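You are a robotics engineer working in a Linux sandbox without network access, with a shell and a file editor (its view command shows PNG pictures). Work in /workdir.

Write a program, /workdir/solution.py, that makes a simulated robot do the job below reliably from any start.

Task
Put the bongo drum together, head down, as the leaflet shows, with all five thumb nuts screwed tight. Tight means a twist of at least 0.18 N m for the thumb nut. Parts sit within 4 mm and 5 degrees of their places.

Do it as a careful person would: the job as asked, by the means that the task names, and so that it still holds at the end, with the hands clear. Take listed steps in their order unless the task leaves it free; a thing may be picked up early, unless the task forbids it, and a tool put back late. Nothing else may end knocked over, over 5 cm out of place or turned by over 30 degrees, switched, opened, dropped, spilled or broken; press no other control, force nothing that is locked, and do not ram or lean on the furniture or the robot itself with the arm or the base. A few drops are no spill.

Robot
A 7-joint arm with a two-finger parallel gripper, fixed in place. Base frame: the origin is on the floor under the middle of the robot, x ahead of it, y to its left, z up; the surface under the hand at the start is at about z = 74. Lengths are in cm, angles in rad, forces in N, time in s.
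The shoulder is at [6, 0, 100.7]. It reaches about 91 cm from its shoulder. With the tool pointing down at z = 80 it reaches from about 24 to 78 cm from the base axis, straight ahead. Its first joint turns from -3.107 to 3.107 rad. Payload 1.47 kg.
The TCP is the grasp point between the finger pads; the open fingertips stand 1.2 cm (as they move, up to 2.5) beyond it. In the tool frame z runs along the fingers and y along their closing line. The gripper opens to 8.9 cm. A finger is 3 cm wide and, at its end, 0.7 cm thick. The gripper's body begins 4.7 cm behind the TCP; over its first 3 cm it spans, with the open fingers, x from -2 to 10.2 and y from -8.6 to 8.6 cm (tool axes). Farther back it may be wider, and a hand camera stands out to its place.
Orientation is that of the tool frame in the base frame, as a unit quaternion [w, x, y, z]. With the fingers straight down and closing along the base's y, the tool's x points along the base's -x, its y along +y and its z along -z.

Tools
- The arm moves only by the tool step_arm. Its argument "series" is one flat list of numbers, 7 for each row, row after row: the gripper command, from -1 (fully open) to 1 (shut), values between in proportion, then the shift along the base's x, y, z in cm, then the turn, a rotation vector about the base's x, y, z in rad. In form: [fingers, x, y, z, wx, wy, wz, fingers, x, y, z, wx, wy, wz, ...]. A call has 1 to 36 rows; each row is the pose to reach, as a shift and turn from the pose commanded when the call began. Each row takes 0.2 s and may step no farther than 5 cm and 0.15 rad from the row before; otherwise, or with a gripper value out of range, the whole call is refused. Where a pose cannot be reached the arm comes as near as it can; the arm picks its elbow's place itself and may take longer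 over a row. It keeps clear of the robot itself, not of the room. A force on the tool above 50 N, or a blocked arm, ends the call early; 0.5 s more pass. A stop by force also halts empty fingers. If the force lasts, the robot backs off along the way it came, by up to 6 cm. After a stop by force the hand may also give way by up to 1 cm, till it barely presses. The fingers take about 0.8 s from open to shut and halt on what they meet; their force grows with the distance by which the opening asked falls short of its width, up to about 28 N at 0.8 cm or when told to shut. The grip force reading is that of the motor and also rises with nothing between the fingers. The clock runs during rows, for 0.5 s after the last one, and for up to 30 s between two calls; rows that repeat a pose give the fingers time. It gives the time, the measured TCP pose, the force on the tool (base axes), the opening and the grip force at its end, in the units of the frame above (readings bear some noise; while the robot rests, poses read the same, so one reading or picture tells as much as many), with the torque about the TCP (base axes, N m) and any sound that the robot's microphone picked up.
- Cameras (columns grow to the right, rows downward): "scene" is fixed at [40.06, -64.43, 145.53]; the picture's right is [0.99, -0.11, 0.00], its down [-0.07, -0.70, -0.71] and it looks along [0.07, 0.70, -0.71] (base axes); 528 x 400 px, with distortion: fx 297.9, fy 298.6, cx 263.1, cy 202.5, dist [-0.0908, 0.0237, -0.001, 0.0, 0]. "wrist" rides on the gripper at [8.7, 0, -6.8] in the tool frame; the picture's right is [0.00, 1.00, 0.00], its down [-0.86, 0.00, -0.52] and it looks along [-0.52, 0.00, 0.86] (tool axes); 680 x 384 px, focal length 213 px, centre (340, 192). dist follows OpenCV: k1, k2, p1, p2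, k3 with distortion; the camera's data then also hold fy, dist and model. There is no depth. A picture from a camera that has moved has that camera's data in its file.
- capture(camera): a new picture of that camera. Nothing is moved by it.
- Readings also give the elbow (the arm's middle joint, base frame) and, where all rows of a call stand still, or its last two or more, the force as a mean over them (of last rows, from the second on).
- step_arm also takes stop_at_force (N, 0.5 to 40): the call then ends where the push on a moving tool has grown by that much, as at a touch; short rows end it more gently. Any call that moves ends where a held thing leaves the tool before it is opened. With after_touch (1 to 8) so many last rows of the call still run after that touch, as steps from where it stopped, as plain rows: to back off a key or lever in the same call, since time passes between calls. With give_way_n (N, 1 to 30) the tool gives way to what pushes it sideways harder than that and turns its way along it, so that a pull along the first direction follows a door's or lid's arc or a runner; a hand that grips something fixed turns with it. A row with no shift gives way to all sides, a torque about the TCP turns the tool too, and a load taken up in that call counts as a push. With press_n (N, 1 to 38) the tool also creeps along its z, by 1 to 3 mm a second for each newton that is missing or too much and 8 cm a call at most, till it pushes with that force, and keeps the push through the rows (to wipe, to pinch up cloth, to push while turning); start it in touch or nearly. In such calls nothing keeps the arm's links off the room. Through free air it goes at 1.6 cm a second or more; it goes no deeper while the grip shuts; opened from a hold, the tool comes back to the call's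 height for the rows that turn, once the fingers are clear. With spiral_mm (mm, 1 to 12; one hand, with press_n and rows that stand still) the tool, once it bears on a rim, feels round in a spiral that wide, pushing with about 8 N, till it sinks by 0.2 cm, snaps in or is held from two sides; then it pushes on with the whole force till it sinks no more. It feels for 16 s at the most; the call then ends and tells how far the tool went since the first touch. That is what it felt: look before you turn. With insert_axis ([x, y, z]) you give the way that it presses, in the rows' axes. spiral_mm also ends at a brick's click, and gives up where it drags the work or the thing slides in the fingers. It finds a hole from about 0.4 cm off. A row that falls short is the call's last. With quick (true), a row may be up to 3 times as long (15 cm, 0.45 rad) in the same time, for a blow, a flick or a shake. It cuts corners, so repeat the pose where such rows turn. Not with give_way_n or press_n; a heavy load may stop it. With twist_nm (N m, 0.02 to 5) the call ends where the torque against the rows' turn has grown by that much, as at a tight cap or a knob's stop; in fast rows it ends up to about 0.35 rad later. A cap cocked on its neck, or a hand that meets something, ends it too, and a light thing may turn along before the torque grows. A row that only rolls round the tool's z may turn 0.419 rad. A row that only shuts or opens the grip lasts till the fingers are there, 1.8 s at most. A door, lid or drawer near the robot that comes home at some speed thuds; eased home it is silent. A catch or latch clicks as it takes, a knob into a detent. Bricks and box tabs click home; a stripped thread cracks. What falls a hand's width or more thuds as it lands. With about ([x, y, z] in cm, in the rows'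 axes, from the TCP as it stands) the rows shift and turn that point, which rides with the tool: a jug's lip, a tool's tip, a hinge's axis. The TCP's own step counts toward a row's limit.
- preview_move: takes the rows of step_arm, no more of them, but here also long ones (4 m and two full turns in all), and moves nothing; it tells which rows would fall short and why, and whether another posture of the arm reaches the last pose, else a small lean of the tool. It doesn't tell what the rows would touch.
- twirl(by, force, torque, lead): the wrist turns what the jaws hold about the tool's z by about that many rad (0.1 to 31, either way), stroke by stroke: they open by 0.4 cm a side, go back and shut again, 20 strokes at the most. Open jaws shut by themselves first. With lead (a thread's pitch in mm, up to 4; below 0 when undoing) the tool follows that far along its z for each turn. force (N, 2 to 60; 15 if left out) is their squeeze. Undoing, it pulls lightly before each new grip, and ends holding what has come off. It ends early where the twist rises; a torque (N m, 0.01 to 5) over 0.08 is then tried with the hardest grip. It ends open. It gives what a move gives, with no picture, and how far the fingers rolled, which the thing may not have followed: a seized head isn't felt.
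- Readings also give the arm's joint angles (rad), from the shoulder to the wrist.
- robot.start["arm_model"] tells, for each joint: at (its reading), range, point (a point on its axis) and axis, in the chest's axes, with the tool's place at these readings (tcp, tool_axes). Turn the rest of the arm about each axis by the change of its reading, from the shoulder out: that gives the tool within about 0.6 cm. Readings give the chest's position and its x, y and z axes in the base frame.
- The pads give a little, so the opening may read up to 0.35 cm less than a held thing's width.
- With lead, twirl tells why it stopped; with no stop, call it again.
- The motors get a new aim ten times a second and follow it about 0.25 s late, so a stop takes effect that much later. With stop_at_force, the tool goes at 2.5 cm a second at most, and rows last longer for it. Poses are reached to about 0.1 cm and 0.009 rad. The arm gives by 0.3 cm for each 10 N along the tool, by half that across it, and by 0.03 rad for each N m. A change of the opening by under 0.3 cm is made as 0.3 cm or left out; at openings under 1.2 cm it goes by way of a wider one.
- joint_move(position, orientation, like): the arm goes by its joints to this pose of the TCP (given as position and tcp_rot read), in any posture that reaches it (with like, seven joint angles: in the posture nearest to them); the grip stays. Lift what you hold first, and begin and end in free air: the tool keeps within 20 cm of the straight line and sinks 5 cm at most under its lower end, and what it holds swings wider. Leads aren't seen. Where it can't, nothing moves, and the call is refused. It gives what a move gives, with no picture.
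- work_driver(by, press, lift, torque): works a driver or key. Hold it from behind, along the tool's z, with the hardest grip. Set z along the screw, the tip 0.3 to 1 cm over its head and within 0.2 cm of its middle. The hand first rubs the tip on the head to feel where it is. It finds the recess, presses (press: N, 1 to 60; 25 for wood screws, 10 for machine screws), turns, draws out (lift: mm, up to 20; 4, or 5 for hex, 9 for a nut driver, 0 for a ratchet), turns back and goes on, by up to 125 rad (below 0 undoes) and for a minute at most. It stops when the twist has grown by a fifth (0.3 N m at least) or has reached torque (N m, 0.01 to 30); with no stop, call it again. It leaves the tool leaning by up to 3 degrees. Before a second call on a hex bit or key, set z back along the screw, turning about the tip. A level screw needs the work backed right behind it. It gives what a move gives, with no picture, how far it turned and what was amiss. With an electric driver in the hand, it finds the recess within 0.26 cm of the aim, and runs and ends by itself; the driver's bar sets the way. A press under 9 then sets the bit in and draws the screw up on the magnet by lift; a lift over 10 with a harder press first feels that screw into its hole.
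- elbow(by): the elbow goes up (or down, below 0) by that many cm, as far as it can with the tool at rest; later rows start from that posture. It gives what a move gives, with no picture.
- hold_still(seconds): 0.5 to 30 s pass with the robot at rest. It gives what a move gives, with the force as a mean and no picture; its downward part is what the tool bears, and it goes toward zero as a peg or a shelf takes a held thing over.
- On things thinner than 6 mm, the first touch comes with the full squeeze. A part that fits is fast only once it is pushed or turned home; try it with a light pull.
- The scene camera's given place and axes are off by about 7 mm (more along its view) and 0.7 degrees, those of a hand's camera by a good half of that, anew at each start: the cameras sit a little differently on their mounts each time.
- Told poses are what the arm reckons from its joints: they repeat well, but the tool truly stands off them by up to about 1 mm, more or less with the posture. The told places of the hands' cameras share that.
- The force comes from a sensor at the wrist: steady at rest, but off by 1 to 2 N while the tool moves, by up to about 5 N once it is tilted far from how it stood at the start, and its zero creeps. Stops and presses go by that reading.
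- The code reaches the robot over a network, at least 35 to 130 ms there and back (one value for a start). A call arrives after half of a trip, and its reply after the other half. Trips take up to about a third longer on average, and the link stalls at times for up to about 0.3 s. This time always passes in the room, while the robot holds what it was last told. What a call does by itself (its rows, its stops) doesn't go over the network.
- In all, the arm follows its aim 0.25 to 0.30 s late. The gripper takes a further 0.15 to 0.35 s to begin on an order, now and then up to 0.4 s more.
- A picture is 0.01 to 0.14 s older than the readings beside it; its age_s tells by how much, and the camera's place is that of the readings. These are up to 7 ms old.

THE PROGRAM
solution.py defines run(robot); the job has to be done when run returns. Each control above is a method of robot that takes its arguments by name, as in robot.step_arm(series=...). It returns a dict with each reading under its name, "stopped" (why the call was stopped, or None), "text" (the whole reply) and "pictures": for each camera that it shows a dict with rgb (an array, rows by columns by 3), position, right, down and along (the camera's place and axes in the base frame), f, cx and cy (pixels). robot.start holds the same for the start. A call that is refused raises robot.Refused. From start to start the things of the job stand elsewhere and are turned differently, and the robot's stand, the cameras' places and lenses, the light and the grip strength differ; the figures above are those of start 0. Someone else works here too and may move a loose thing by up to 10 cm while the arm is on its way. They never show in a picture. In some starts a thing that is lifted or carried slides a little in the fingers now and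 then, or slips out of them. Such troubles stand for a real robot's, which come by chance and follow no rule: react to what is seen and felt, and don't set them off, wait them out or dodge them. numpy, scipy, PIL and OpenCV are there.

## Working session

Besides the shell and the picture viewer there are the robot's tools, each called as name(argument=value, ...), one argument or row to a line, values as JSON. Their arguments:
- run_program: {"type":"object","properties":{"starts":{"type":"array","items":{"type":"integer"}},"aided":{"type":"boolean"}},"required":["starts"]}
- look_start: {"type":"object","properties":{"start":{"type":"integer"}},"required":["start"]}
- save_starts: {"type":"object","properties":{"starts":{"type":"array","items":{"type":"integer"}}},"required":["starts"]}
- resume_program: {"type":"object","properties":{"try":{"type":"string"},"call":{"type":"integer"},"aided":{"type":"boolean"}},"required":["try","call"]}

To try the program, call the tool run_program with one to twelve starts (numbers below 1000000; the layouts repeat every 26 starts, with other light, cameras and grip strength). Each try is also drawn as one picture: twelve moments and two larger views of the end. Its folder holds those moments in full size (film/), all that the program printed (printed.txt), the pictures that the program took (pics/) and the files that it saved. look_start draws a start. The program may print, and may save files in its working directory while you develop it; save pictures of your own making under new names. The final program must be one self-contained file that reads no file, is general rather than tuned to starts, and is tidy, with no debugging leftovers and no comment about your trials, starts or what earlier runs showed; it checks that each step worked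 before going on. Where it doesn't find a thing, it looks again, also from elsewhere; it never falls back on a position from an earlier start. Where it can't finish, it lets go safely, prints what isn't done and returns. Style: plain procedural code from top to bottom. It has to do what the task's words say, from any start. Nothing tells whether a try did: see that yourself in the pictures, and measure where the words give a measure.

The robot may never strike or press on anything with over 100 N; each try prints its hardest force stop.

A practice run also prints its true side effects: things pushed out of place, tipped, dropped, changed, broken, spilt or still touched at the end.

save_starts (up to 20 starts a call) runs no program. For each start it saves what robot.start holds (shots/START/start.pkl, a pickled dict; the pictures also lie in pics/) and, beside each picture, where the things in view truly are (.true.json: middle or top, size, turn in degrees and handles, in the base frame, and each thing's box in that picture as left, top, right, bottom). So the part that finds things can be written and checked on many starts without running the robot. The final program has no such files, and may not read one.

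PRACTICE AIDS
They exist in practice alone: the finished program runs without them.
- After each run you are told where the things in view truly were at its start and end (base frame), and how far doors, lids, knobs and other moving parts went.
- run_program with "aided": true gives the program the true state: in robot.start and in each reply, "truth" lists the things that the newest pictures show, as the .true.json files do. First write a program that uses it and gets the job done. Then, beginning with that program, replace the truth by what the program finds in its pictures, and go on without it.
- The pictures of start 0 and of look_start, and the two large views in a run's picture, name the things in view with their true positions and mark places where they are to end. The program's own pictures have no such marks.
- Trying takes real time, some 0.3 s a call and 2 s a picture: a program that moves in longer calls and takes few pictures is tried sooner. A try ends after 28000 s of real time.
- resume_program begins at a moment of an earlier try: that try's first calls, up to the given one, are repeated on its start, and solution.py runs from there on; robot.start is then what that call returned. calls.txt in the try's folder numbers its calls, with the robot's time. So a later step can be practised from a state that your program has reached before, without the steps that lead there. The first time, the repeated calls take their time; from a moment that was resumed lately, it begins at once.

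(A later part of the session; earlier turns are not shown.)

run_program(
  starts=[0,4,7,8,24,1,2,3,5,9,10,13],
  aided=true,
)

```text
start 0: the program ran to its end; ended at 2423 s after 1239 calls; force stops 0; side effects: bongo nut4 on the floor; picture: runs/019_start0/film.png
truly, at the start (base frame, cm): drum hoop middle [46.5, 30.3, 82.4], turned 48.0 degrees; drum head middle [18.1, 39.5, 74.9], turned -50.0 degrees; drum shell middle [32.4, 53.4, 80.2], turned -39.0 degrees; bottom ring middle [66.9, 15.9, 74.9], turned -46.0 degrees; lug spacer middle [40.5, 8.1, 74.4], turned 71.0 degrees; lug spacer middle [28.8, 25.6, 74.4], turned 65.0 degrees; lug spacer middle [30.3, 15.3, 74.4], turned -131.0 degrees; lug spacer middle [31.3, 35.5, 74.4], turned 121.0 degrees; lug spacer middle [54.4, -4.0, 74.4], turned -122.0 degrees; thumb nut middle [26.0, 30.2, 74.7], turned -136.0 degrees; thumb nut middle [62.6, -7.3, 74.7], turned 9.0 degrees; thumb nut middle [54.9, 4.3, 74.7], turned -176.0 degrees; thumb nut middle [37.5, 13.3, 74.7], turned 92.0 degrees; thumb nut middle [47.3, 3.7, 74.7], turned -59.0 degrees
truly, at the end (base frame, cm): drum hoop middle [46.9, 30.5, 82.4], turned 45.0 degrees; drum head middle [47.4, 30.0, 75.5], turned -117.0 degrees; drum shell middle [47.5, 29.9, 81.1], turned -40.0 degrees; bottom ring middle [48.0, 30.9, 87.1], turned -27.0 degrees; thumb nut middle [52.2, 39.2, 89.7], turned 177.0 degrees; thumb nut middle [57.7, 28.3, 89.7], turned -168.0 degrees; thumb nut middle [49.0, 19.7, 89.7], turned 95.0 degrees; thumb nut middle [31.0, 1.2, 0.7], turned -123.0 degrees
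at call 131 Trouble: the spacer isn't where it was
at call 309 Trouble: the nut has slipped from the fingers
at call 548 Trouble: no loose nut is to be seen
at call 663 Trouble: no loose nut is to be seen
at call 778 Trouble: no loose nut is to be seen
at call 893 Trouble: no loose nut is to be seen
at call 1008 Trouble: no loose nut is to be seen
at call 1123 Trouble: no loose nut is to be seen
at call 1238 Trouble: no loose nut is to be seen
Not done: fitting nut 4, checking nut 1, checking nut 3, checking nut 5, checking nut 2, checking nut 4

start 4: the program ran to its end; ended at 2046 s after 624 calls; force stops 0; side effects: none; picture: runs/019_start4/film.png
truly, at the start (base frame, cm): drum hoop middle [48.8, -11.3, 82.4], turned 94.0 degrees; drum head middle [28.7, 15.1, 74.9], turned -143.0 degrees; drum shell middle [52.9, 19.5, 80.2], turned -88.0 degrees; bottom ring middle [48.5, -35.5, 74.9], turned -90.0 degrees; lug spacer middle [31.8, -17.2, 74.4], turned 18.0 degrees; lug spacer middle [23.0, -1.8, 74.4], turned -86.0 degrees; lug spacer middle [30.6, -57.6, 74.4], turned 168.0 degrees; lug spacer middle [23.0, -28.4, 74.4], turned 12.0 degrees; lug spacer middle [33.0, -38.3, 74.4], turned -134.0 degrees; thumb nut middle [23.4, -22.9, 74.7], turned 97.0 degrees; thumb nut middle [34.2, -4.9, 74.7], turned -172.0 degrees; thumb nut middle [34.1, -30.2, 74.7], turned 145.0 degrees; thumb nut middle [30.1, -43.6, 74.7], turned -130.0 degrees; thumb nut middle [24.9, -9.3, 74.7], turned -97.0 degrees
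truly, at the end (base frame, cm): drum hoop middle [49.2, -12.0, 82.4], turned 89.0 degrees; drum head middle [50.1, -12.0, 75.5], turned 118.0 degrees; drum shell middle [50.1, -12.0, 81.1], turned -142.0 degrees; bottom ring middle [50.8, -11.5, 87.1], turned -55.0 degrees; lug spacer middle [46.7, -21.9, 88.5], turned 82.0 degrees; lug spacer middle [58.3, -18.3, 88.5], turned 87.0 degrees; thumb nut middle [47.0, -2.1, 89.7], turned 139.0 degrees; thumb nut middle [58.5, -6.1, 89.7], turned 68.0 degrees; thumb nut middle [39.6, -11.9, 89.7], turned 168.0 degrees; thumb nut middle [58.3, -18.3, 89.7], turned -103.0 degrees; thumb nut middle [46.6, -21.9, 89.7], turned 154.0 degrees; leaflet middle [74.9, -19.2, 87.3], turned -83.0 degrees
truly, parts that move: card box lid flap turns from 90 (shut) to 0 (open) degrees: 0 at the start, 0 to 0 on the way, 0 at the end
at call 77 Trouble: the shell isn't where it was
at call 131 Trouble: the ring has slipped from the fingers
at call 421 Trouble: the nut has slipped from the fingers
The drum is together, and its nuts are tight.

start 7: the program ran to its end; ended at 2094 s after 781 calls; force stops 0; side effects: none; picture: runs/019_start7/film.png
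truly, at the start (base frame, cm): drum hoop middle [6.2, 46.0, 82.4], turned 1.0 degrees; drum head middle [-23.2, 35.4, 74.9], turned -113.0 degrees; drum shell middle [-19.9, 57.5, 80.2], turned 175.0 degrees; bottom ring middle [31.1, 52.2, 74.9], turned 1.0 degrees; lug spacer middle [33.5, 33.4, 74.4], turned -116.0 degrees; lug spacer middle [55.6, 33.5, 74.4], turned 32.0 degrees; lug spacer middle [45.0, 28.8, 74.4], turned -121.0 degrees; lug spacer middle [46.0, 46.1, 74.4], turned -144.0 degrees; lug spacer middle [40.6, 32.3, 74.4], turned -163.0 degrees; thumb nut middle [5.7, 62.6, 74.7], turned 70.0 degrees; thumb nut middle [21.2, 33.1, 74.7], turned 21.0 degrees; thumb nut middle [0.1, 31.2, 74.7], turned 145.0 degrees; thumb nut middle [55.9, 39.9, 74.7], turned -11.0 degrees; thumb nut middle [28.4, 29.5, 74.7], turned -152.0 degrees; leaflet middle [11.9, 78.2, 87.3], turned -5.0 degrees
truly, at the end (base frame, cm): drum hoop middle [7.4, 46.0, 82.4], turned 7.0 degrees; drum head middle [7.5, 45.4, 75.5], turned -139.0 degrees; drum shell middle [7.4, 45.3, 81.1], turned 138.0 degrees; bottom ring middle [7.4, 46.3, 87.1], turned 7.0 degrees; lug spacer middle [-2.7, 47.3, 88.5], turned -24.0 degrees; lug spacer middle [16.9, 49.7, 88.5], turned -142.0 degrees; lug spacer middle [6.2, 55.6, 88.5], turned -124.0 degrees; thumb nut middle [14.6, 37.6, 89.7], turned -63.0 degrees; thumb nut middle [17.0, 49.6, 89.7], turned 122.0 degrees; thumb nut middle [2.5, 36.1, 89.7], turned 125.0 degrees; thumb nut middle [6.3, 55.5, 89.7], turned -89.0 degrees; thumb nut middle [-2.7, 47.2, 89.7], turned -129.0 degrees; leaflet middle [11.9, 78.2, 87.3], turned -5.0 degrees
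at call 556 Trouble: the drum isn't where it was
The drum is together, and its nuts are tight.

start 8: the program ran to its end; ended at 1930 s after 609 calls; force stops 0; side effects: none; picture: runs/019_start8/film.png
truly, at the start (base frame, cm): drum hoop middle [11.0, 62.0, 82.4], turned -102.0 degrees; drum head middle [-19.5, 47.2, 74.9], turned -5.0 degrees; drum shell middle [-18.7, 68.3, 80.2], turned -85.0 degrees; bottom ring middle [41.7, 62.5, 74.9], turned -91.0 degrees; lug spacer middle [-5.6, 39.5, 74.4], turned -140.0 degrees; lug spacer middle [26.3, 53.6, 74.4], turned 108.0 degrees; lug spacer middle [39.1, 41.1, 74.4], turned -112.0 degrees; lug spacer middle [49.9, 36.2, 74.4], turned -104.0 degrees; lug spacer middle [51.9, 46.6, 74.4], turned 50.0 degrees; thumb nut middle [22.1, 44.5, 74.7], turned -149.0 degrees; thumb nut middle [60.1, 55.7, 74.7], turned 34.0 degrees; thumb nut middle [34.1, 40.4, 74.7], turned 107.0 degrees; thumb nut middle [42.4, 48.2, 74.7], turned -89.0 degrees; thumb nut middle [7.5, 41.3, 74.7], turned -75.0 degrees
truly, at the end (base frame, cm): drum hoop middle [9.4, 57.3, 82.4], turned -110.0 degrees; drum head middle [8.6, 57.6, 75.5], turned -139.0 degrees; drum shell middle [8.6, 57.5, 81.1], turned -39.0 degrees; bottom ring middle [9.2, 58.4, 87.1], turned -38.0 degrees; lug spacer middle [14.9, 65.8, 88.5], turned 20.0 degrees; lug spacer middle [2.8, 66.2, 88.5], turned -135.0 degrees; lug spacer middle [18.3, 54.1, 88.5], turned 76.0 degrees; thumb nut middle [18.4, 54.1, 89.7], turned -111.0 degrees; thumb nut middle [8.3, 47.2, 89.7], turned 114.0 degrees; thumb nut middle [15.0, 65.8, 89.7], turned 117.0 degrees; thumb nut middle [2.8, 66.2, 89.7], turned -66.0 degrees; thumb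 nut middle [-1.4, 54.7, 89.7], turned -6.0 degrees; leaflet middle [-4.1, 88.7, 87.3], turned 0.0 degrees
at call 138 Trouble: the ring has slipped from the fingers
at call 165 Trouble: the ring has slipped from the fingers
The drum is together, and its nuts are tight.

start 24: the program ran to its end; ended at 1997 s after 652 calls; force stops 0; side effects: none; picture: runs/019_start24/film.png
truly, at the start (base frame, cm): drum hoop middle [3.7, 54.2, 82.4], turned 172.0 degrees; drum head middle [-22.1, 33.8, 74.9], turned 116.0 degrees; drum shell middle [-22.1, 58.6, 80.2], turned -5.0 degrees; bottom ring middle [35.4, 54.4, 74.9], turned 2.0 degrees; lug spacer middle [-0.5, 25.3, 74.4], turned 21.0 degrees; lug spacer middle [4.3, 38.4, 74.4], turned -107.0 degrees; lug spacer middle [33.1, 31.4, 74.4], turned -150.0 degrees; lug spacer middle [22.0, 29.5, 74.4], turned -100.0 degrees; lug spacer middle [54.5, 38.3, 74.4], turned -172.0 degrees; thumb nut middle [49.6, 32.3, 74.7], turned -137.0 degrees; thumb nut middle [14.9, 38.2, 74.7], turned 84.0 degrees; thumb nut middle [29.6, 36.4, 74.7], turned 21.0 degrees; thumb nut middle [42.0, 34.3, 74.7], turned -143.0 degrees; thumb nut middle [58.7, 44.5, 74.7], turned -144.0 degrees
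truly, at the end (base frame, cm): drum hoop middle [2.8, 53.9, 82.4], turned 170.0 degrees; drum head middle [2.8, 54.6, 75.5], turned 29.0 degrees; drum shell middle [2.8, 54.5, 81.1], turned -25.0 degrees; bottom ring middle [2.4, 55.6, 87.1], turned 26.0 degrees; lug spacer middle [-1.6, 64.1, 88.5], turned -126.0 degrees; lug spacer middle [-7.4, 53.2, 88.5], turned 104.0 degrees; lug spacer middle [1.1, 44.5, 88.5], turned 170.0 degrees; thumb nut middle [10.5, 61.8, 89.7], turned -168.0 degrees; thumb nut middle [12.1, 49.7, 89.7], turned 113.0 degrees; thumb nut middle [-1.5, 64.0, 89.7], turned 53.0 degrees; thumb nut middle [1.1, 44.4, 89.7], turned -104.0 degrees; thumb nut middle [-7.3, 53.3, 89.7], turned 167.0 degrees; leaflet middle [13.0, 82.1, 87.3], turned 0.0 degrees
at call 377 Trouble: the spacer isn't on the drum
at call 529 Trouble: the nut has slipped from the fingers
The drum is together, and its nuts are tight.

start 1: the program ran to its end; ended at 1734 s after 497 calls; force stops 0; side effects: none; picture: runs/019_start1/film.png
truly, at the start (base frame, cm): drum hoop middle [32.8, 34.9, 82.4], turned -138.0 degrees; drum head middle [12.3, 50.4, 74.9], turned -38.0 degrees; drum shell middle [29.2, 74.7, 80.2], turned 179.0 degrees; bottom ring middle [63.2, 22.2, 74.9], turned -44.0 degrees; lug spacer middle [45.6, 5.8, 74.4], turned -161.0 degrees; lug spacer middle [43.1, 2.2, 74.4], turned 157.0 degrees; lug spacer middle [50.9, 1.2, 74.4], turned -179.0 degrees; lug spacer middle [53.5, 11.0, 74.4], turned 146.0 degrees; lug spacer middle [63.7, -3.3, 74.4], turned -6.0 degrees; thumb nut middle [43.6, 13.3, 74.7], turned 123.0 degrees; thumb nut middle [60.9, -12.4, 74.7], turned -140.0 degrees; thumb nut middle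 [51.9, 41.8, 74.7], turned 6.0 degrees; thumb nut middle [68.4, 2.0, 74.7], turned 52.0 degrees; thumb nut middle [59.2, 3.3, 74.7], turned 15.0 degrees
truly, at the end (base frame, cm): drum hoop middle [32.9, 35.6, 82.4], turned -134.0 degrees; drum head middle [32.4, 36.2, 75.5], turned -97.0 degrees; drum shell middle [32.3, 36.3, 81.1], turned 146.0 degrees; bottom ring middle [33.2, 36.7, 87.1], turned -63.0 degrees; lug spacer middle [39.7, 28.9, 88.5], turned -132.0 degrees; lug spacer middle [41.5, 41.0, 88.5], turned -179.0 degrees; thumb nut middle [41.6, 41.0, 89.7], turned 141.0 degrees; thumb nut middle [27.7, 26.8, 89.7], turned 155.0 degrees; thumb nut middle [39.8, 28.9, 89.7], turned 5.0 degrees; thumb nut middle [30.6, 46.4, 89.7], turned -52.0 degrees; thumb nut middle [22.0, 37.7, 89.7], turned 74.0 degrees; leaflet middle [61.4, 57.6, 87.3], turned -41.0 degrees
The drum is together, and its nuts are tight.

start 2: the program ran to its end; ended at 1688 s after 492 calls; force stops 0; side effects: none; picture: runs/019_start2/film.png
truly, at the start (base frame, cm): drum hoop middle [23.0, 56.0, 82.4], turned 8.0 degrees; drum head middle [-4.2, 42.3, 74.9], turned 89.0 degrees; drum shell middle [-9.8, 68.8, 80.2], turned 10.0 degrees; bottom ring middle [52.5, 59.9, 74.9], turned 178.0 degrees; lug spacer middle [48.3, 41.1, 74.4], turned 69.0 degrees; lug spacer middle [24.2, 39.3, 74.4], turned 72.0 degrees; lug spacer middle [63.8, 33.2, 74.4], turned -107.0 degrees; lug spacer middle [30.4, 35.2, 74.4], turned -90.0 degrees; lug spacer middle [55.0, 41.3, 74.4], turned -8.0 degrees; thumb nut middle [31.7, 41.0, 74.7], turned 91.0 degrees; thumb nut middle [42.3, 44.9, 74.7], turned 165.0 degrees; thumb nut middle [60.3, 41.1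, 74.7], turned 53.0 degrees; thumb nut middle [36.5, 36.2, 74.7], turned 150.0 degrees; thumb nut middle [43.7, 34.4, 74.7], turned 0.0 degrees
truly, at the end (base frame, cm): drum hoop middle [22.9, 55.9, 82.4], turned 8.0 degrees; drum head middle [23.0, 55.2, 75.5], turned 2.0 degrees; drum shell middle [22.9, 55.1, 81.1], turned -10.0 degrees; bottom ring middle [22.5, 54.1, 87.1], turned 152.0 degrees; lug spacer middle [32.3, 59.7, 88.5], turned -164.0 degrees; lug spacer middle [21.6, 65.5, 88.5], turned -34.0 degrees; lug spacer middle [30.2, 47.7, 88.5], turned 85.0 degrees; thumb nut middle [12.8, 56.9, 89.7], turned 123.0 degrees; thumb nut middle [30.3, 47.7, 89.7], turned 167.0 degrees; thumb nut middle [18.1, 45.9, 89.7], turned 61.0 degrees; thumb nut middle [32.4, 59.7, 89.7], turned 87.0 degrees; thumb nut middle [21.6, 65.4, 89.7], turned 25.0 degrees; leaflet middle [32.5, 83.1, 87.3], turned 0.0 degrees
The drum is together, and its nuts are tight.

start 3: the program ran to its end; ended at 2095 s after 719 calls; force stops 0; side effects: none; picture: runs/019_start3/film.png
truly, at the start (base frame, cm): drum hoop middle [13.5, 51.6, 82.4], turned 1.0 degrees; drum head middle [-12.8, 40.4, 74.9], turned 20.0 degrees; drum shell middle [-18.4, 64.9, 80.2], turned -90.0 degrees; bottom ring middle [40.0, 47.2, 74.9], turned -1.0 degrees; lug spacer middle [44.1, 27.7, 74.4], turned -16.0 degrees; lug spacer middle [20.6, 29.0, 74.4], turned 83.0 degrees; lug spacer middle [39.1, 28.9, 74.4], turned -40.0 degrees; lug spacer middle [58.5, 38.2, 74.4], turned -6.0 degrees; thumb nut middle [30.0, 24.1, 74.7], turned -78.0 degrees; thumb nut middle [29.2, 32.0, 74.7], turned -90.0 degrees; thumb nut middle [48.9, 61.8, 74.7], turned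 94.0 degrees; thumb nut middle [8.6, 31.3, 74.7], turned -127.0 degrees; thumb nut middle [56.4, 50.9, 74.7], turned -137.0 degrees
truly, at the end (base frame, cm): drum hoop middle [13.3, 51.2, 82.4], turned 4.0 degrees; drum head middle [13.3, 50.5, 75.5], turned -78.0 degrees; drum shell middle [13.3, 50.4, 81.1], turned -123.0 degrees; bottom ring middle [13.4, 51.5, 87.1], turned 4.0 degrees; lug spacer middle [12.7, 60.7, 88.5], turned 129.0 degrees; lug spacer middle [23.0, 54.3, 88.5], turned 150.0 degrees; thumb nut middle [20.1, 42.4, 89.7], turned -78.0 degrees; thumb nut middle [23.1, 54.2, 89.7], turned -79.0 degrees; thumb nut middle [12.7, 60.8, 89.7], turned 91.0 degrees; thumb nut middle [3.3, 52.9, 89.7], turned -141.0 degrees; thumb nut middle [7.9, 41.6, 89.7], turned 122.0 degrees; leaflet middle [14.6, 76.6, 87.3], turned -7.0 degrees
at call 66 Trouble: the fingers missed the head
at call 283 Trouble: there's no way to take the spacer
The drum is together, and its nuts are tight.

start 5: the program ran to its end; ended at 1866 s after 601 calls; force stops 0; side effects: none; picture: runs/019_start5/film.png
truly, at the start (base frame, cm): drum hoop middle [23.4, 50.7, 82.4], turned 16.0 degrees; drum head middle [-5.5, 35.8, 74.9], turned 12.0 degrees; drum shell middle [-9.0, 58.9, 80.2], turned -23.0 degrees; bottom ring middle [50.7, 52.9, 74.9], turned 5.0 degrees; lug spacer middle [29.5, 29.3, 74.4], turned -158.0 degrees; lug spacer middle [44.2, 35.0, 74.4], turned -155.0 degrees; lug spacer middle [35.7, 32.1, 74.4], turned 58.0 degrees; lug spacer middle [70.4, 45.5, 74.4], turned -105.0 degrees; lug spacer middle [65.5, 33.9, 74.4], turned 12.0 degrees; thumb nut middle [8.0, 33.2, 74.7], turned -152.0 degrees; thumb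 nut middle [60.8, 34.4, 74.7], turned -108.0 degrees; thumb nut middle [23.3, 27.7, 74.7], turned 83.0 degrees; thumb nut middle [61.3, 27.9, 74.7], turned 175.0 degrees; thumb nut middle [54.7, 34.3, 74.7], turned -126.0 degrees; leaflet middle [30.7, 79.2, 87.3], turned 0.0 degrees
truly, at the end (base frame, cm): drum hoop middle [23.4, 50.8, 82.4], turned 17.0 degrees; drum head middle [23.6, 50.1, 75.5], turned -139.0 degrees; drum shell middle [23.7, 50.1, 81.1], turned -43.0 degrees; bottom ring middle [23.4, 51.0, 87.1], turned 16.0 degrees; lug spacer middle [32.2, 55.9, 88.5], turned -103.0 degrees; lug spacer middle [20.7, 60.0, 88.5], turned -121.0 degrees; lug spacer middle [31.9, 43.7, 88.5], turned -74.0 degrees; thumb nut middle [31.9, 43.7, 89.7], turned 167.0 degrees; thumb nut middle [20.2, 40.2, 89.7], turned -77.0 degrees; thumb nut middle [32.2, 55.9, 89.7], turned 86.0 degrees; thumb nut middle [20.7, 60.0, 89.7], turned 136.0 degrees; thumb nut middle [13.2, 50.3, 89.7], turned -41.0 degrees; leaflet middle [30.7, 79.2, 87.3], turned 0.0 degrees
at call 67 Trouble: the fingers missed the head
The drum is together, and its nuts are tight.

start 9: the program ran to its end; ended at 828 s after 353 calls; force stops 0; side effects: none; picture: runs/019_start9/film.png
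truly, at the start (base frame, cm): drum hoop middle [24.0, 52.8, 82.4], turned 0.0 degrees; drum head middle [-2.1, 45.9, 74.9], turned -40.0 degrees; drum shell middle [-7.5, 70.5, 80.2], turned 179.0 degrees; bottom ring middle [61.8, 56.7, 74.9], turned 177.0 degrees; lug spacer middle [38.6, 33.6, 74.4], turned -107.0 degrees; lug spacer middle [31.0, 30.9, 74.4], turned 164.0 degrees; lug spacer middle [42.7, 60.1, 74.4], turned -14.0 degrees; lug spacer middle [42.8, 48.8, 74.4], turned -66.0 degrees; lug spacer middle [58.0, 41.6, 74.4], turned 0.0 degrees; thumb nut middle [39.2, 38.1, 74.7], turned 162.0 degrees; thumb nut middle [31.0, 67.6, 74.7], turned 98.0 degrees; thumb nut middle [29.9, 37.2, 74.7], turned -54.0 degrees; thumb nut middle [39.1, 55.9, 74.7], turned 93.0 degrees; thumb nut middle [70.3, 41.1, 74.7], turned 155.0 degrees
truly, at the end (base frame, cm): drum hoop middle [24.0, 52.8, 82.4], turned 0.0 degrees; drum head middle [23.9, 52.0, 75.5], turned -35.0 degrees; drum shell middle [23.9, 52.1, 81.1], turned 178.0 degrees; bottom ring middle [24.6, 51.3, 87.1], turned -144.0 degrees; lug spacer middle [38.6, 33.6, 74.4], turned -107.0 degrees; lug spacer middle [24.1, 62.5, 88.5], turned 164.0 degrees; lug spacer middle [14.2, 55.3, 88.5], turned 40.0 degrees; lug spacer middle [33.8, 55.3, 88.5], turned -60.0 degrees; lug spacer middle [60.4, 69.3, 74.4], turned -167.0 degrees; thumb nut middle [39.2, 38.1, 74.7], turned 162.0 degrees; thumb nut middle [31.0, 67.6, 74.7], turned 98.0 degrees; thumb nut middle [29.9, 37.2, 74.7], turned -54.0 degrees; thumb nut middle [39.1, 55.9, 74.7], turned 93.0 degrees; thumb nut middle [70.3, 41.1, 74.7], turned 155.0 degrees; leaflet middle [34.2, 83.0, 87.3], turned -2.0 degrees
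at call 173 Trouble: the spacer has slipped from the fingers
at call 251 Trouble: there's no way to take the spacer
at call 268 Trouble: there's no way to take the spacer
at call 285 Trouble: there's no way to take the spacer
at call 301 Trouble: there's no way to take the spacer
at call 317 Trouble: there's no way to take the spacer
at call 334 Trouble: there's no way to take the spacer
at call 351 Trouble: there's no way to take the spacer
Not done: fitting spacer 4, fitting spacer 5, fitting nut 1, fitting nut 3, fitting nut 5, fitting nut 2, fitting nut 4, checking nut 1, checking nut 3, checking nut 5, checking nut 2, checking nut 4

start 10: the program ran to its end; ended at 1886 s after 606 calls; force stops 0; side effects: none; picture: runs/019_start10/film.png
truly, at the start (base frame, cm): drum hoop middle [17.7, 50.4, 82.4], turned -178.0 degrees; drum head middle [-8.2, 35.1, 74.9], turned 110.0 degrees; drum shell middle [-6.1, 56.6, 80.2], turned 4.0 degrees; bottom ring middle [44.5, 53.5, 74.9], turned 0.0 degrees; lug spacer middle [60.2, 42.1, 74.4], turned -44.0 degrees; lug spacer middle [27.1, 34.0, 74.4], turned 166.0 degrees; lug spacer middle [49.3, 35.1, 74.4], turned -135.0 degrees; lug spacer middle [37.1, 39.1, 74.4], turned -172.0 degrees; lug spacer middle [59.0, 29.9, 74.4], turned 147.0 degrees; thumb nut middle [13.2, 30.1, 74.7], turned 173.0 degrees; thumb nut middle [68.1, 41.5, 74.7], turned -54.0 degrees; thumb nut middle [44.0, 32.7, 74.7], turned -146.0 degrees; thumb nut middle [50.3, 29.4, 74.7], turned -24.0 degrees; thumb nut middle [63.1, 55.3, 74.7], turned -110.0 degrees
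truly, at the end (base frame, cm): drum hoop middle [17.5, 50.3, 82.4], turned -178.0 degrees; drum head middle [17.3, 51.1, 75.5], turned 52.0 degrees; drum shell middle [17.4, 51.0, 81.1], turned 11.0 degrees; bottom ring middle [16.9, 51.8, 87.1], turned 38.0 degrees; lug spacer middle [27.4, 48.2, 88.5], turned 179.0 degrees; lug spacer middle [11.1, 59.4, 88.5], turned -88.0 degrees; lug spacer middle [23.3, 59.7, 88.5], turned -144.0 degrees; thumb nut middle [27.5, 48.2, 89.7], turned 151.0 degrees; thumb nut middle [7.7, 47.6, 89.7], turned 18.0 degrees; thumb nut middle [11.1, 59.3, 89.7], turned -166.0 degrees; thumb nut middle [17.8, 40.7, 89.7], turned 2.0 degrees; thumb nut middle [23.3, 59.7, 89.7], turned -68.0 degrees; leaflet middle [28.3, 78.2, 87.3], turned -2.0 degrees
The drum is together, and its nuts are tight.

start 13: the program ran to its end; ended at 1910 s after 619 calls; force stops 0; side effects: none; picture: runs/019_start13/film.png
truly, at the start (base frame, cm): drum hoop middle [12.4, 56.2, 82.4], turned -1.0 degrees; drum head middle [-9.5, 46.8, 74.9], turned 0.0 degrees; drum shell middle [-10.6, 66.4, 80.2], turned -103.0 degrees; bottom ring middle [40.5, 63.5, 74.9], turned 0.0 degrees; lug spacer middle [63.9, 47.2, 74.4], turned -89.0 degrees; lug spacer middle [57.8, 50.6, 74.4], turned -161.0 degrees; lug spacer middle [8.5, 41.9, 74.4], turned -10.0 degrees; lug spacer middle [35.1, 44.1, 74.4], turned -46.0 degrees; lug spacer middle [56.2, 68.8, 74.4], turned 72.0 degrees; thumb nut middle [26.8, 46.4, 74.7], turned 1.0 degrees; thumb nut middle [39.8, 47.5, 74.7], turned -11.0 degrees; thumb nut middle [25.0, 69.9, 74.7], turned 93.0 degrees; thumb nut middle [45.7, 49.6, 74.7], turned 3.0 degrees; thumb nut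 middle [50.9, 47.1, 74.7], turned -165.0 degrees
truly, at the end (base frame, cm): drum hoop middle [12.2, 56.1, 82.4], turned -2.0 degrees; drum head middle [12.3, 55.4, 75.5], turned 164.0 degrees; drum shell middle [12.3, 55.4, 81.1], turned -142.0 degrees; bottom ring middle [12.1, 56.3, 87.1], turned -2.0 degrees; lug spacer middle [12.5, 65.6, 88.5], turned -162.0 degrees; lug spacer middle [22.1, 58.3, 88.5], turned 8.0 degrees; thumb nut middle [18.0, 46.7, 89.7], turned 61.0 degrees; thumb nut middle [22.2, 58.2, 89.7], turned 35.0 degrees; thumb nut middle [12.5, 65.7, 89.7], turned -96.0 degrees; thumb nut middle [2.4, 58.8, 89.7], turned -43.0 degrees; thumb nut middle [5.8, 47.1, 89.7], turned -144.0 degrees; leaflet middle [14.6, 86.9, 87.3], turned 0.0 degrees
The drum is together, and its nuts are tight.
```

```bash
cd /workdir && cat src/10_top.py src/20_arm.py src/30_shapes.py
```

```text
"""Puts the bongo drum together, head down: head, shell, bottom ring, spacers, thumb nuts.

Lengths are in cm, angles in rad. A pose is a 4 x 4 matrix in the base frame. A part's own
frame has its origin in the middle of its underside, with z up and x towards a lug or an eye.
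"""
from contextlib import suppress
from itertools import product
from types import SimpleNamespace

import cv2
import numpy as np
from scipy.optimize import least_squares
from scipy.spatial import ConvexHull
from scipy.spatial.transform import Rotation

# The robot
SHOULDER = np.array([6.0, 0.0, 100.7])
MAST = np.array([-9.0, 15.0])    # the upright post on the robot's stand
ELBOW_ROLL = 0.45                # what the last joint makes up for when the elbow is out
FULL_OPENING = 8.9
JOINT_RANGE = np.transpose([(-2.95, 2.95), (-1.9, 1.9), (-2.9, 2.9), (0.62, 3.1), (-1.9, 1.9), (-0.3, 2.0),
                            (-2.7, 2.7)])   # as far as they are used
FINGER = ((0.8, 0.5, 0), (1.35, 3.5, 0.5), (2.4, 4.8, 3.5), (3.7, 9.0, 4.8))   # thickness, back, front
HAND_BODY = (((-2.0, 2.8), (-5, 5), (-9, -4.7)), ((-3.6, 3.6), (-5, 5), (-15, -9)),
             ((-5.3, -3.6), (-1.5, 1.5), (-11.6, -8.3)))
CAMERA_BODY = (((7.4, 10.3), (-1.2, 1.2), (-9.7, -6.7)),
               ((3.6, 5.8), (-0.5, 0.5), (-12.5, -10)), ((5.8, 7.4), (-0.5, 0.5), (-11, -8.8)))
HAND_CORNERS = ((10.3, 0, -6.7), (-5.3, 0, -8.3))
WRIST_BODY = (((-5, 5), (-5, 5), (-27, -15)), ((-9, 9), (-9, 9), (-35, -26)))

# The parts
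LUG_CIRCLE = 10.4
PITCH_ANGLE = 2 * np.pi / 5
CIRCLES = {"hoop": (0.9, (7.18, 8.7, 9.4)), "head": (1.9, (8.5,)), "shell": (12.5, (5.45, 6.27)),
           "ring": (1.8, (5.45, 7.2)), "spacer": (0.9, (0.5, 1.0)), "nut": (1.5, (0.42, 1.38)),
           "standing spacer": (1.8, (1.0,)), "standing nut": (1.4, (1.4,))}
TONES = {"standing spacer": (0, 1, 0), "standing nut": (0, 1, -1)}   # bright, and yellow
SMALL = ("spacer", "nut")
COUNT = {"hoop": 1, "head": 1, "shell": 1, "ring": 1, "spacer": 5, "nut": 5}
STUD_TIP = 16.8
THREAD_TOP = 15.7                # where a nut comes to rest before it is turned
THREAD_LEAD = 1.25               # mm
TIGHT = 0.26                     # N m
SEAT = {"head": 0.6, "shell": 0.9, "ring": 12.2, "spacer": 14.0, "nut": 14.9}   # over the bench
# Where a part is taken: radius, height of the fingertips, thickness, slope of the wall, opening before
GRIPS = {"hoop": (LUG_CIRCLE, 11.2, 1.4, 0, 3.6), "head": (8.17, 0.7, 0.7, 0, 3.0),
         "shell": (6.1, 9.7, 0.85, 0.1, 3.4), "ring": (6.35, 0.2, 1.7, 0, 4.0),
         "spacer": (0, 0.1, 2.0, 0, 3.8), "nut": (0, 0.25, 2.7, 0, 4.4), "upturned nut": (0, 0.15, 2.7, 0, 4.4),
         "standing spacer": (0, 0.35, 2.0, 0, 3.8), "standing nut": (0, 0.6, 2.7, 0, 4.4)}
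ANY_LEAN = (0, 0.1, -0.1, 0.2, -0.2, 0.3, -0.3, 0.4, -0.4, 0.5, 0.6, 0.7, 0.8)
LEAN_RANGE = np.array([-0.62, 1.0])   # how far the hand can lean with its fingertips on the bench
LEANS = {"hoop": (0,), "head": (0.14,), "upturned nut": (*LEAN_RANGE[::-1], *ANY_LEAN)}
CROSSWISE = (0, 2, 4, 1, 3)
# Where a part's colour is taken (radius, height, radius on the bench), and the limits of its log ratios
TINTS = {"hoop": ((5.5, 0, 12.5), (-0.3, 0.25), (-0.12, 0.12), (-0.1, 0.1)),
         "head": ((5.0, 0.2, 11), (0.0, 0.7), (-0.08, 0.25), (0.09, 0.45)),
         "shell": ((5.85, 12.5, 10.5), (-1.5, 0.4), (0.2, 1.2), (0.0, 0.7)),
         "ring": ((6.3, 1.8, 9.5), (-1.6, -0.12), (-0.1, 0.18), (-0.1, 0.13)),
         "spacer": ((0.75, 0.9, 1.9), (0.15, 1.2), (-0.14, 0.14), (-0.06, 0.16)),
         "nut": ((0.9, 1.5, 2.5), (-1.0, 1.2), (-0.15, 0.6), (0.25, 2.0)),
         "standing spacer": ((0.25, 1.8, 2.4), (0.1, 1.2), (-0.14, 0.14), (-0.06, 0.16)),
         "standing nut": ((0.5, 1.4, 3.0), (-1.3, 1.2), (-0.15, 0.7), (0.25, 2.0))}
LEAST_VOTE = {"hoop": 0.33, "head": 0.45, "shell": 0.4, "ring": 0.33, "spacer": 0.7, "nut": 0.55,
              "standing spacer": 0.15, "standing nut": 0.35}
SURE = {"hoop": 0.4, "head": 0.55, "shell": 0.5, "ring": 0.35, "spacer": 0.55, "nut": 0.5,
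        "upturned nut": 0.5, "standing spacer": 0.45, "standing nut": 0.52}
# Plays for fit(), along and about x, y and z: of a part on the bench, and of one on its seat
LYING = (2, 2, 0, 0, 0, 0.2)
NEARBY = (0.5, 0.5, 0, 0, 0, 0.04)
STANDING = (0.3, 0.3, 0, 0, 0, 0.12)
SEAT_PLAY = {"spacer": (0.08, 0.08, 0.05, 0, 0, 0), "nut": (0.08, 0.08, 0.3, 0, 0, 0),
             "any": (0.3, 0.3, 0.3, 0.03, 0.03, 0.02)}

# The camera
EDGE_NOISE = 4.0                 # grey levels per pixel
SIGHT = 55.0                     # how far off a part can be made out

# The room
BENCH = 74.0
CRUISE = 106.0                   # the TCP's height for looking over the bench
OVER = 96.0                      # the TCP's height for moves across the drum
CARRY = BENCH + STUD_TIP + 2.5   # the same for a held part's underside
STUD_REACH = 67.8                # how far from the shoulder the upright hand can work on a stud

job = SimpleNamespace()


class Trouble(Exception):
    """A step has not worked."""


# ---------------------------------------------------------------- poses

def pose(position=(0, 0, 0), turn=(0, 0, 0)):
    matrix = np.eye(4)
    matrix[:3, :3] = cv2.Rodrigues(np.array(turn, float))[0]
    matrix[:3, 3] = position
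    return matrix


def spun(angle):
    return pose(turn=(0, 0, angle))


def shifted(matrix, x=0.0, y=0.0, z=0.0):
    return pose((x, y, z)) @ matrix


def placed(matrix, points):
    return np.asarray(points) @ matrix[:3, :3].T + matrix[:3, 3]


def turn_between(start, end):
    return Rotation.from_matrix(end[:3, :3] @ start[:3, :3].T).as_rotvec()


def wrap(angle):
    return (angle + np.pi) % (2 * np.pi) - np.pi


def heading(angle):
    return np.array([np.cos(angle), np.sin(angle), 0.0])


def bearing_of(point):
    return np.arctan2(point[1] - SHOULDER[1], point[0] - SHOULDER[0])


def range_of(point):
    return np.hypot(point[1] - SHOULDER[1], point[0] - SHOULDER[0])


def hand_down(position, facing, lean=0.0):
    """Fingers down, camera looking towards `facing`; a lean above 0 lifts the camera."""
    return pose(position, (0, 0, facing)) @ pose(turn=(0, np.pi + lean, 0))


def facing_of(tool):
    return np.arctan2(-tool[0, 1], tool[1, 1])


def roll_of(tool):
    """About where the last joint stands at this pose."""
    return wrap(bearing_of(tool[:3, 3]) - facing_of(tool) - np.pi + ELBOW_ROLL * job.elbow_out)


def rolled(position, roll):
    """The upright hand at a position, with the last joint at about `roll`."""
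    return hand_down(position, bearing_of(position) - roll - np.pi + ELBOW_ROLL * job.elbow_out)


def polar(distance, bearing, z):
    return SHOULDER * (1, 1, 0) + distance * heading(bearing) + (0, 0, z)


# ---------------------------------------------------------------- the arm

def arm_at(angles):
    """The tool's pose, and a point and the direction of each joint's axis."""
    model = job.robot.start["arm_model"]
    frame, points, axes = pose((0, 0, SHOULDER[2])), [], []
    for angle, at, point, axis in zip(angles, model["at"], model["point"], model["axis"]):
        points.append(placed(frame, point))
        axes.append(frame[:3, :3] @ axis)
        joint = pose(turn=np.multiply(axis, angle - at))
        joint[:3, 3] = point - joint[:3, :3] @ point
        frame = frame @ joint
    tool = pose(model["tcp"])
    tool[:3, :3] = np.transpose(model["tool_axes"])
    return frame @ tool, np.array(points), np.array(axes)


def solve_arm(tool, swing, guess=None):
    """Joint angles for a pose, with the elbow about `swing` cm to the right of the arm's plane; or None."""
    distance, bearing = range_of(tool[:3, 3]), bearing_of(tool[:3, 3])
    right, swing = heading(bearing - np.pi / 2), swing * min((84 - distance) / 36, 1)
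    if job.elbow_out:
        twist, slant, steady = np.clip(3.9 - distance / 20, 0.6, 2.6), 0.4, 0.0
    else:
        twist, slant, steady = -swing / 20, -0.3, 0.2
    angles = np.array([bearing - twist, slant, twist, 1.7, 0, 1.3, roll_of(tool)]) if guess is None else guess
    for count in range(20):
        now, points, axes = arm_at(angles)
        miss = np.r_[tool[:3, 3] - now[:3, 3], 30 * turn_between(now, tool)]
        if count > 7 and np.linalg.norm(miss) < 0.1:
            return angles
        elbow = np.cross(axes, points[3] - points) @ right * (np.arange(7) < 3)
        slopes = np.vstack([np.cross(axes, now[:3, 3] - points).T, 30 * axes.T,
                            0.1 * elbow, steady * np.eye(7)[2], 0.3 * np.eye(7)])
        wishes = np.array([0.1 * (swing - (points[3] - SHOULDER) @ right), steady * (twist - angles[2])])
        step = np.linalg.lstsq(slopes, np.r_[miss, wishes * (count < 10), np.zeros(7)], rcond=None)[0]
        angles = np.clip(angles + step / max(1, np.abs(step).max() / 0.4), *JOINT_RANGE)
    return None


def mast_gap(angles):
    """How near the upper arm and the forearm come to the mast."""
    points = arm_at(angles)[1]
    limbs = np.linspace(points[[1, 3]], points[[3, 4]], 9)
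    return np.linalg.norm(limbs[..., :2] - MAST, axis=-1).min()


def posture(*tools, guess=None):
    """Joint angles for the first pose, from which the others follow smoothly and off the mast; or None."""
    swings = (12, 16, 20, 26) if job.elbow_out else (0, 4, -4, 8, -8, 12, -12)
    for swing in swings:
        first = solve_arm(tools[0], swing, guess)
        postures = [first] + [solve_arm(tool, swing, first) for tool in tools[1:] if first is not None]
        if all(angles is not None and np.abs(angles - first)[4:].max() < 0.8 for angles in postures):
            if min(map(mast_gap, postures)) > 11.5:
                return first
        elif swing == swings[0]:
            break
    return None


def within_reach(tool):
    """The pose itself, or one moved towards the arm's middle range till it can be reached."""
    inward = heading(bearing_of(tool[:3, 3])) * np.sign(45 - range_of(tool[:3, 3]))
    for distance in range(0, 24, 2):
        if posture(shifted(tool, *distance * inward)) is not None:
            return shifted(tool, *distance * inward)
    return None


def note(reply):
    """Keeps the newest readings, and notices when a held part has gone."""
    w, x, y, z = reply["tcp_rot"]
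    job.tool = pose(reply["position"], Rotation.from_quat([x, y, z, w]).as_rotvec())
    job.angles, job.width = np.array(reply["joint angles"]), reply["gripper_width"]
    if job.held and job.width < job.held.width - 0.4:
        job.dropped, job.held, job.doubtful = job.held, None, job.tool[:3, 3]
        raise Trouble(f"the {job.dropped.kind} has slipped from the fingers")
    return reply


def run_rows(rows, **options):
    """Runs rows of (shift, turn) with the present grip."""
    series = [float(value) for row in rows for value in (job.grip, *row)]
    return note(job.robot.step_arm(series=series, **options))


def set_fingers(opening):
    job.grip = 1 - 2 * opening / FULL_OPENING
    run_rows([np.zeros(6)])


def move(goal, pace=4.0, **options):
    """Goes straight to a pose, at most `pace` cm a row, and comes to rest there."""
    way = np.r_[(goal - job.tool)[:3, 3], turn_between(job.tool, goal)]
    count = int(max(np.linalg.norm(way[:3]) / pace, np.linalg.norm(way[3:]) / 0.13)) + 1
    count = min(count, 35)
    run_rows([way * min(row / count, 1) for row in range(1, count + 2)], **options)


def check_arrival(goal):
    if np.linalg.norm((goal - job.tool)[:3, 3]) > 1.0:
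        raise Trouble("the hand didn't get to its place")


def travel(goal, **options):
    """Goes straight through free air."""
    move(goal, **options)
    check_arrival(goal)


def underside():
    """Points on the underside of the held part, or between the fingertips; in the tool frame."""
    if job.held:
        return placed(job.hold, [RADIUS[job.held.kind] * heading(angle) for angle in np.arange(8) * np.pi / 4])
    return np.array([(0, 0, 2.5)])


def load_at(tool):
    """The middle of what the hand holds, at the height of the lowest point of both."""
    points = placed(tool, np.vstack([HAND_CORNERS, underside()]))
    return np.r_[points[len(HAND_CORNERS):, :2].mean(0), points[:, 2].min()]


def route(last, count):
    """Postures up to a last one. The joints turn evenly, and the load keeps to an arc round the robot."""
    start, end = (np.array([range_of(point), bearing_of(point), point[2]])
                  for point in (load_at(arm_at(angles)[0]) for angles in (job.angles, last)))
    postures = []
    for share in np.arange(1, count) / count:
        guess = job.angles + share * (last - job.angles)
        tool, (distance, bearing, z) = arm_at(guess)[0], start + share * (end - start)
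        angles = posture(shifted(tool, *polar(max(distance, 36), bearing, z) - load_at(tool)), guess=guess)
        postures.append(guess if angles is None else angles)
    return postures + [last]


def is_direct(start, end):
    """Whether the joints can go straight between two postures: no sagging, no wide swing, no mast."""
    way = np.linspace(start, end, 7)
    track = np.array([load_at(arm_at(angles)[0]) for angles in way])
    stray = np.linalg.norm(track - np.linspace(track[0], track[-1], 7), axis=1).max()
    return stray < 5 and track[:, 2].min() > track[[0, -1], 2].min() - 0.6 and min(map(mast_gap, way)) > 9.5


def move_joints(tool, angles):
    x, y, z, w = Rotation.from_matrix(tool[:3, :3]).as_quat().tolist()
    note(job.robot.joint_move(position=tool[:3, 3].tolist(), orientation=[w, x, y, z], like=angles.tolist()))
    check_arrival(tool)


def cross(goal, *later):
    """Goes over the parts to a pose, in a posture that suits the later poses too."""
    last = posture(goal, *later)
    if last is None:
        raise Trouble("a pose is out of reach")
    for count in (1, 2, 3, 4, 6):
        postures = route(last, count)
        free = count == 6 and not job.held and job.tool[2, 3] > CRUISE - 3
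        if free or all(map(is_direct, [job.angles] + postures, postures)):
            with suppress(job.robot.Refused):
                for angles in postures:
                    move_joints(goal if angles is last else arm_at(angles)[0], angles)
                return
    for angles in route(last, 8):
        travel(goal if angles is last else arm_at(angles)[0], pace=3.0)


def swing_elbow_out():
    """Takes up postures with the elbow well to the right, for work on the side of the mast."""
    tool = hand_down(polar(59, 0.8, CRUISE), 0.8 + np.pi)
    cross(tool)
    job.elbow_out = True
    move_joints(tool, posture(tool))


def go_up(distance, pace=4.0):
    """Goes up, and towards the middle range where the arm doesn't reach straight up."""
    above = shifted(job.tool, z=distance)
    reached = within_reach(above)
    if distance > 0.3:
        move(above if reached is None else reached, pace)


def rise(height=OVER):
    """Takes the fingers off what is between them, and the hand up till it's over everything."""
    if job.tool[2, 3] < OVER - 4:
        move(shifted(job.tool, z=4.0))
    go_up(height - job.tool[2, 3])


# ---------------------------------------------------------------- shapes

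def rim(radius, z, side=0, at=(0, 0), arc=np.pi, middle=0.0):
    """Points of a level circular edge: place, direction, side it is seen from, bulge."""
    count = int(6 + arc * (6 + 3 * radius))
    angles = middle + arc * (2 * np.arange(count) + 1 - count) / count
    out = np.c_[np.cos(angles), np.sin(angles), np.zeros(count)]
    seen_from = side * out if side else np.tile((0, 0, 1), (count, 1))
    return np.c_[radius * out + (*at, z), np.cross((0, 0, 1), out), seen_from, np.zeros(count)]


def line(start, end, seen_from=(0, 0, 1), bulge=0.0, count=8):
    """Points of a straight edge; with a bulge, one outline of a rod round that line."""
    way = np.subtract(end, start) / np.linalg.norm(np.subtract(end, start))
    return np.c_[np.linspace(start, end, count), np.tile((*way, *seen_from, bulge), (count, 1))]


def edges_at(where, *edges):
    edges, turn = np.vstack(edges), where[:3, :3].T
    return np.c_[placed(where, edges[:, :3]), edges[:, 3:6] @ turn, edges[:, 6:9] @ turn, edges[:, 9]]


def fivefold(*edges):
    return np.vstack([edges_at(spun(k * PITCH_ANGLE), *edges) for k in range(5)])


def rod(radius, low, high):
    return np.vstack([line((LUG_CIRCLE, 0, low), (LUG_CIRCLE, 0, high), bulge=bulge)
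                      for bulge in (radius, -radius)])


def on_edge(radius, thickness, *rims):
    """The edges of a disc that stands on the bench with its axis along x, given those of a face."""
    ends = [(side * thickness / 2, 0, radius) for side in (-1, 1)]
    return np.vstack([line(*ends, bulge=side * radius, count=5) for side in (-1, 1)]
                     + [edges_at(pose(end, (0, np.sign(end[0]) * np.pi / 2, 0)), *rims) for end in ends])


def silhouette(*edges):
    """Edges with no side to be seen from: they count only on the part's outline."""
    return np.vstack(edges) * np.repeat((1, 1, 0, 1), (3, 3, 3, 1))


NEAR, FAR = 1, -1
LUG = (LUG_CIRCLE, 0)
STUDS = fivefold(rod(0.39, 13.8, 16.3))
POSTS_OUTLINE = fivefold(rod(0.7, 9.0, 13.0))
EYE = rim(1.2, 1.8, at=LUG, arc=2.2)
RING_BODY = np.vstack([rim(5.5, 1.8), fivefold(
    rim(7.2, 1.8, arc=0.48, middle=np.pi / 5), line((7.4, 0.78, 1.8), (9.2, 0.78, 1.8), count=4),
    line((7.4, -0.78, 1.8), (9.2, -0.78, 1.8), count=4))])
EDGES = {
    "lugs": STUDS,
    "hoop": np.vstack([rim(7.2, 0.6), rim(9.41, 1.32), STUDS, POSTS_OUTLINE]),
    "head": np.vstack([rim(8.52, 1.9), rim(8.48, 0.05, NEAR), rim(7.82, 0.37, FAR)]),
    "shell": np.vstack([rim(6.26, 12.5), rim(5.49, 12.5), rim(7.71, 0.1, NEAR)]),
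    "ring": np.vstack([RING_BODY, fivefold(EYE, rim(0.47, 1.8, at=LUG))]),
    "spacer": np.vstack([rim(1.01, 0.9), rim(1.0, 0, NEAR), rim(0.44, 0.85)]),
    "nut": np.vstack([rim(1.365, 1.5), rim(1.35, 0.4, NEAR), rim(0.38, 1.5)]),
    "upturned nut": np.vstack([rim(1.365, 1.1), rim(1.35, 0, NEAR), rim(0.38, 1.5),
                               rim(0.85, 1.5, NEAR), rim(0.85, 1.1, NEAR)]),
    "standing nut": silhouette(on_edge(1.35, 1.1, rim(1.35, 0)),
                               edges_at(pose((0.95, 0, 1.35), (0, np.pi / 2, 0)), rim(0.85, 0))),
    "standing spacer": on_edge(1.0, 0.9, rim(1.0, 0), rim(1.0, 0, NEAR)),
}
# The edges that a part still shows on the finished drum
SEATED_EDGES = {"head": EDGES["head"], "shell": EDGES["shell"], "ring": np.vstack([RING_BODY, fivefold(EYE)]),
                "spacer": np.vstack([rim(1.01, 0.9), rim(1.0, 0, NEAR)]),
                "nut": np.vstack([rim(1.365, 1.5), rim(1.35, 0.4, NEAR)])}
LUGS = [LUG_CIRCLE * heading(k * PITCH_ANGLE)[:2] for k in range(5)]
# What the hand must keep off, as upright tubes: x, y, inner radius, outer radius, top
POSTS = [(*lug, 0, radius, top) for lug in LUGS for radius, top in ((1.1, 1.3), (0.7, 13.3), (0.4, STUD_TIP))]
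SOLIDS = {
    "lugs": POSTS,
    "hoop": POSTS + [(0, 0, 7.2, 9.4, 1.0)],
    "head": [(0, 0, 0, 8.5, 0.4), (0, 0, 7.8, 8.5, 1.9)],
    "shell": [(0, 0, 5.45, 6.4, 12.5), (0, 0, 5.8, 7.2, 9.5), (0, 0, 6.5, 7.9, 5.5)],
    "ring": [(0, 0, 5.5, 7.2, 1.8)] + [(*lug * out, 0, 1.2, 1.8) for lug in LUGS for out in (0.8, 1)],
    "spacer": [(0, 0, 0, 1.0, 0.9)],
    "nut": [(0, 0, 0, 1.4, 1.5)],
    "upturned nut": [(0, 0, 0, 1.4, 1.5)],
    "standing spacer": [(0, 0, 0, 1.1, 2.0)],
    "standing nut": [(0, 0, 0, 1.5, 2.7)],
}
RADIUS = {shape: max(np.hypot(x, y) + outer for x, y, _, outer, _ in tubes) for shape, tubes in SOLIDS.items()}


def fingertip(opening):
    """How far the fingertips stand beyond the TCP."""
    return np.sqrt(5.5 ** 2 - (opening / 2 - 0.9) ** 2) - 3.0


def hand_blocks(opening):
    """The gripper as boxes in the tool frame: ((x, x), (y, y), (z, z))."""
    tip, blocks = fingertip(opening), list(HAND_BODY)
    for side in (-1, 1):
        for thickness, back, front in FINGER:
            across = side * opening / 2, side * (opening / 2 + thickness)
            blocks.append(((-1.5, 1.5), across, (tip - back, tip - front)))
        blocks.append(((-1.2, 1.2), (side * 5, side * (5.9 + 0.3 * opening)), (-8.5, -4.3)))   # the knuckle
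    return blocks


def block_points(block, spacing):
    """A grid of points on a box's faces."""
    ticks = [np.linspace(a, b, int(abs(b - a) / spacing) + 2) for a, b in block]
    grid = np.stack(np.meshgrid(*ticks), -1).reshape(-1, 3)
    return grid[np.any((grid == grid[0]) | (grid == grid[-1]), axis=1)]
```

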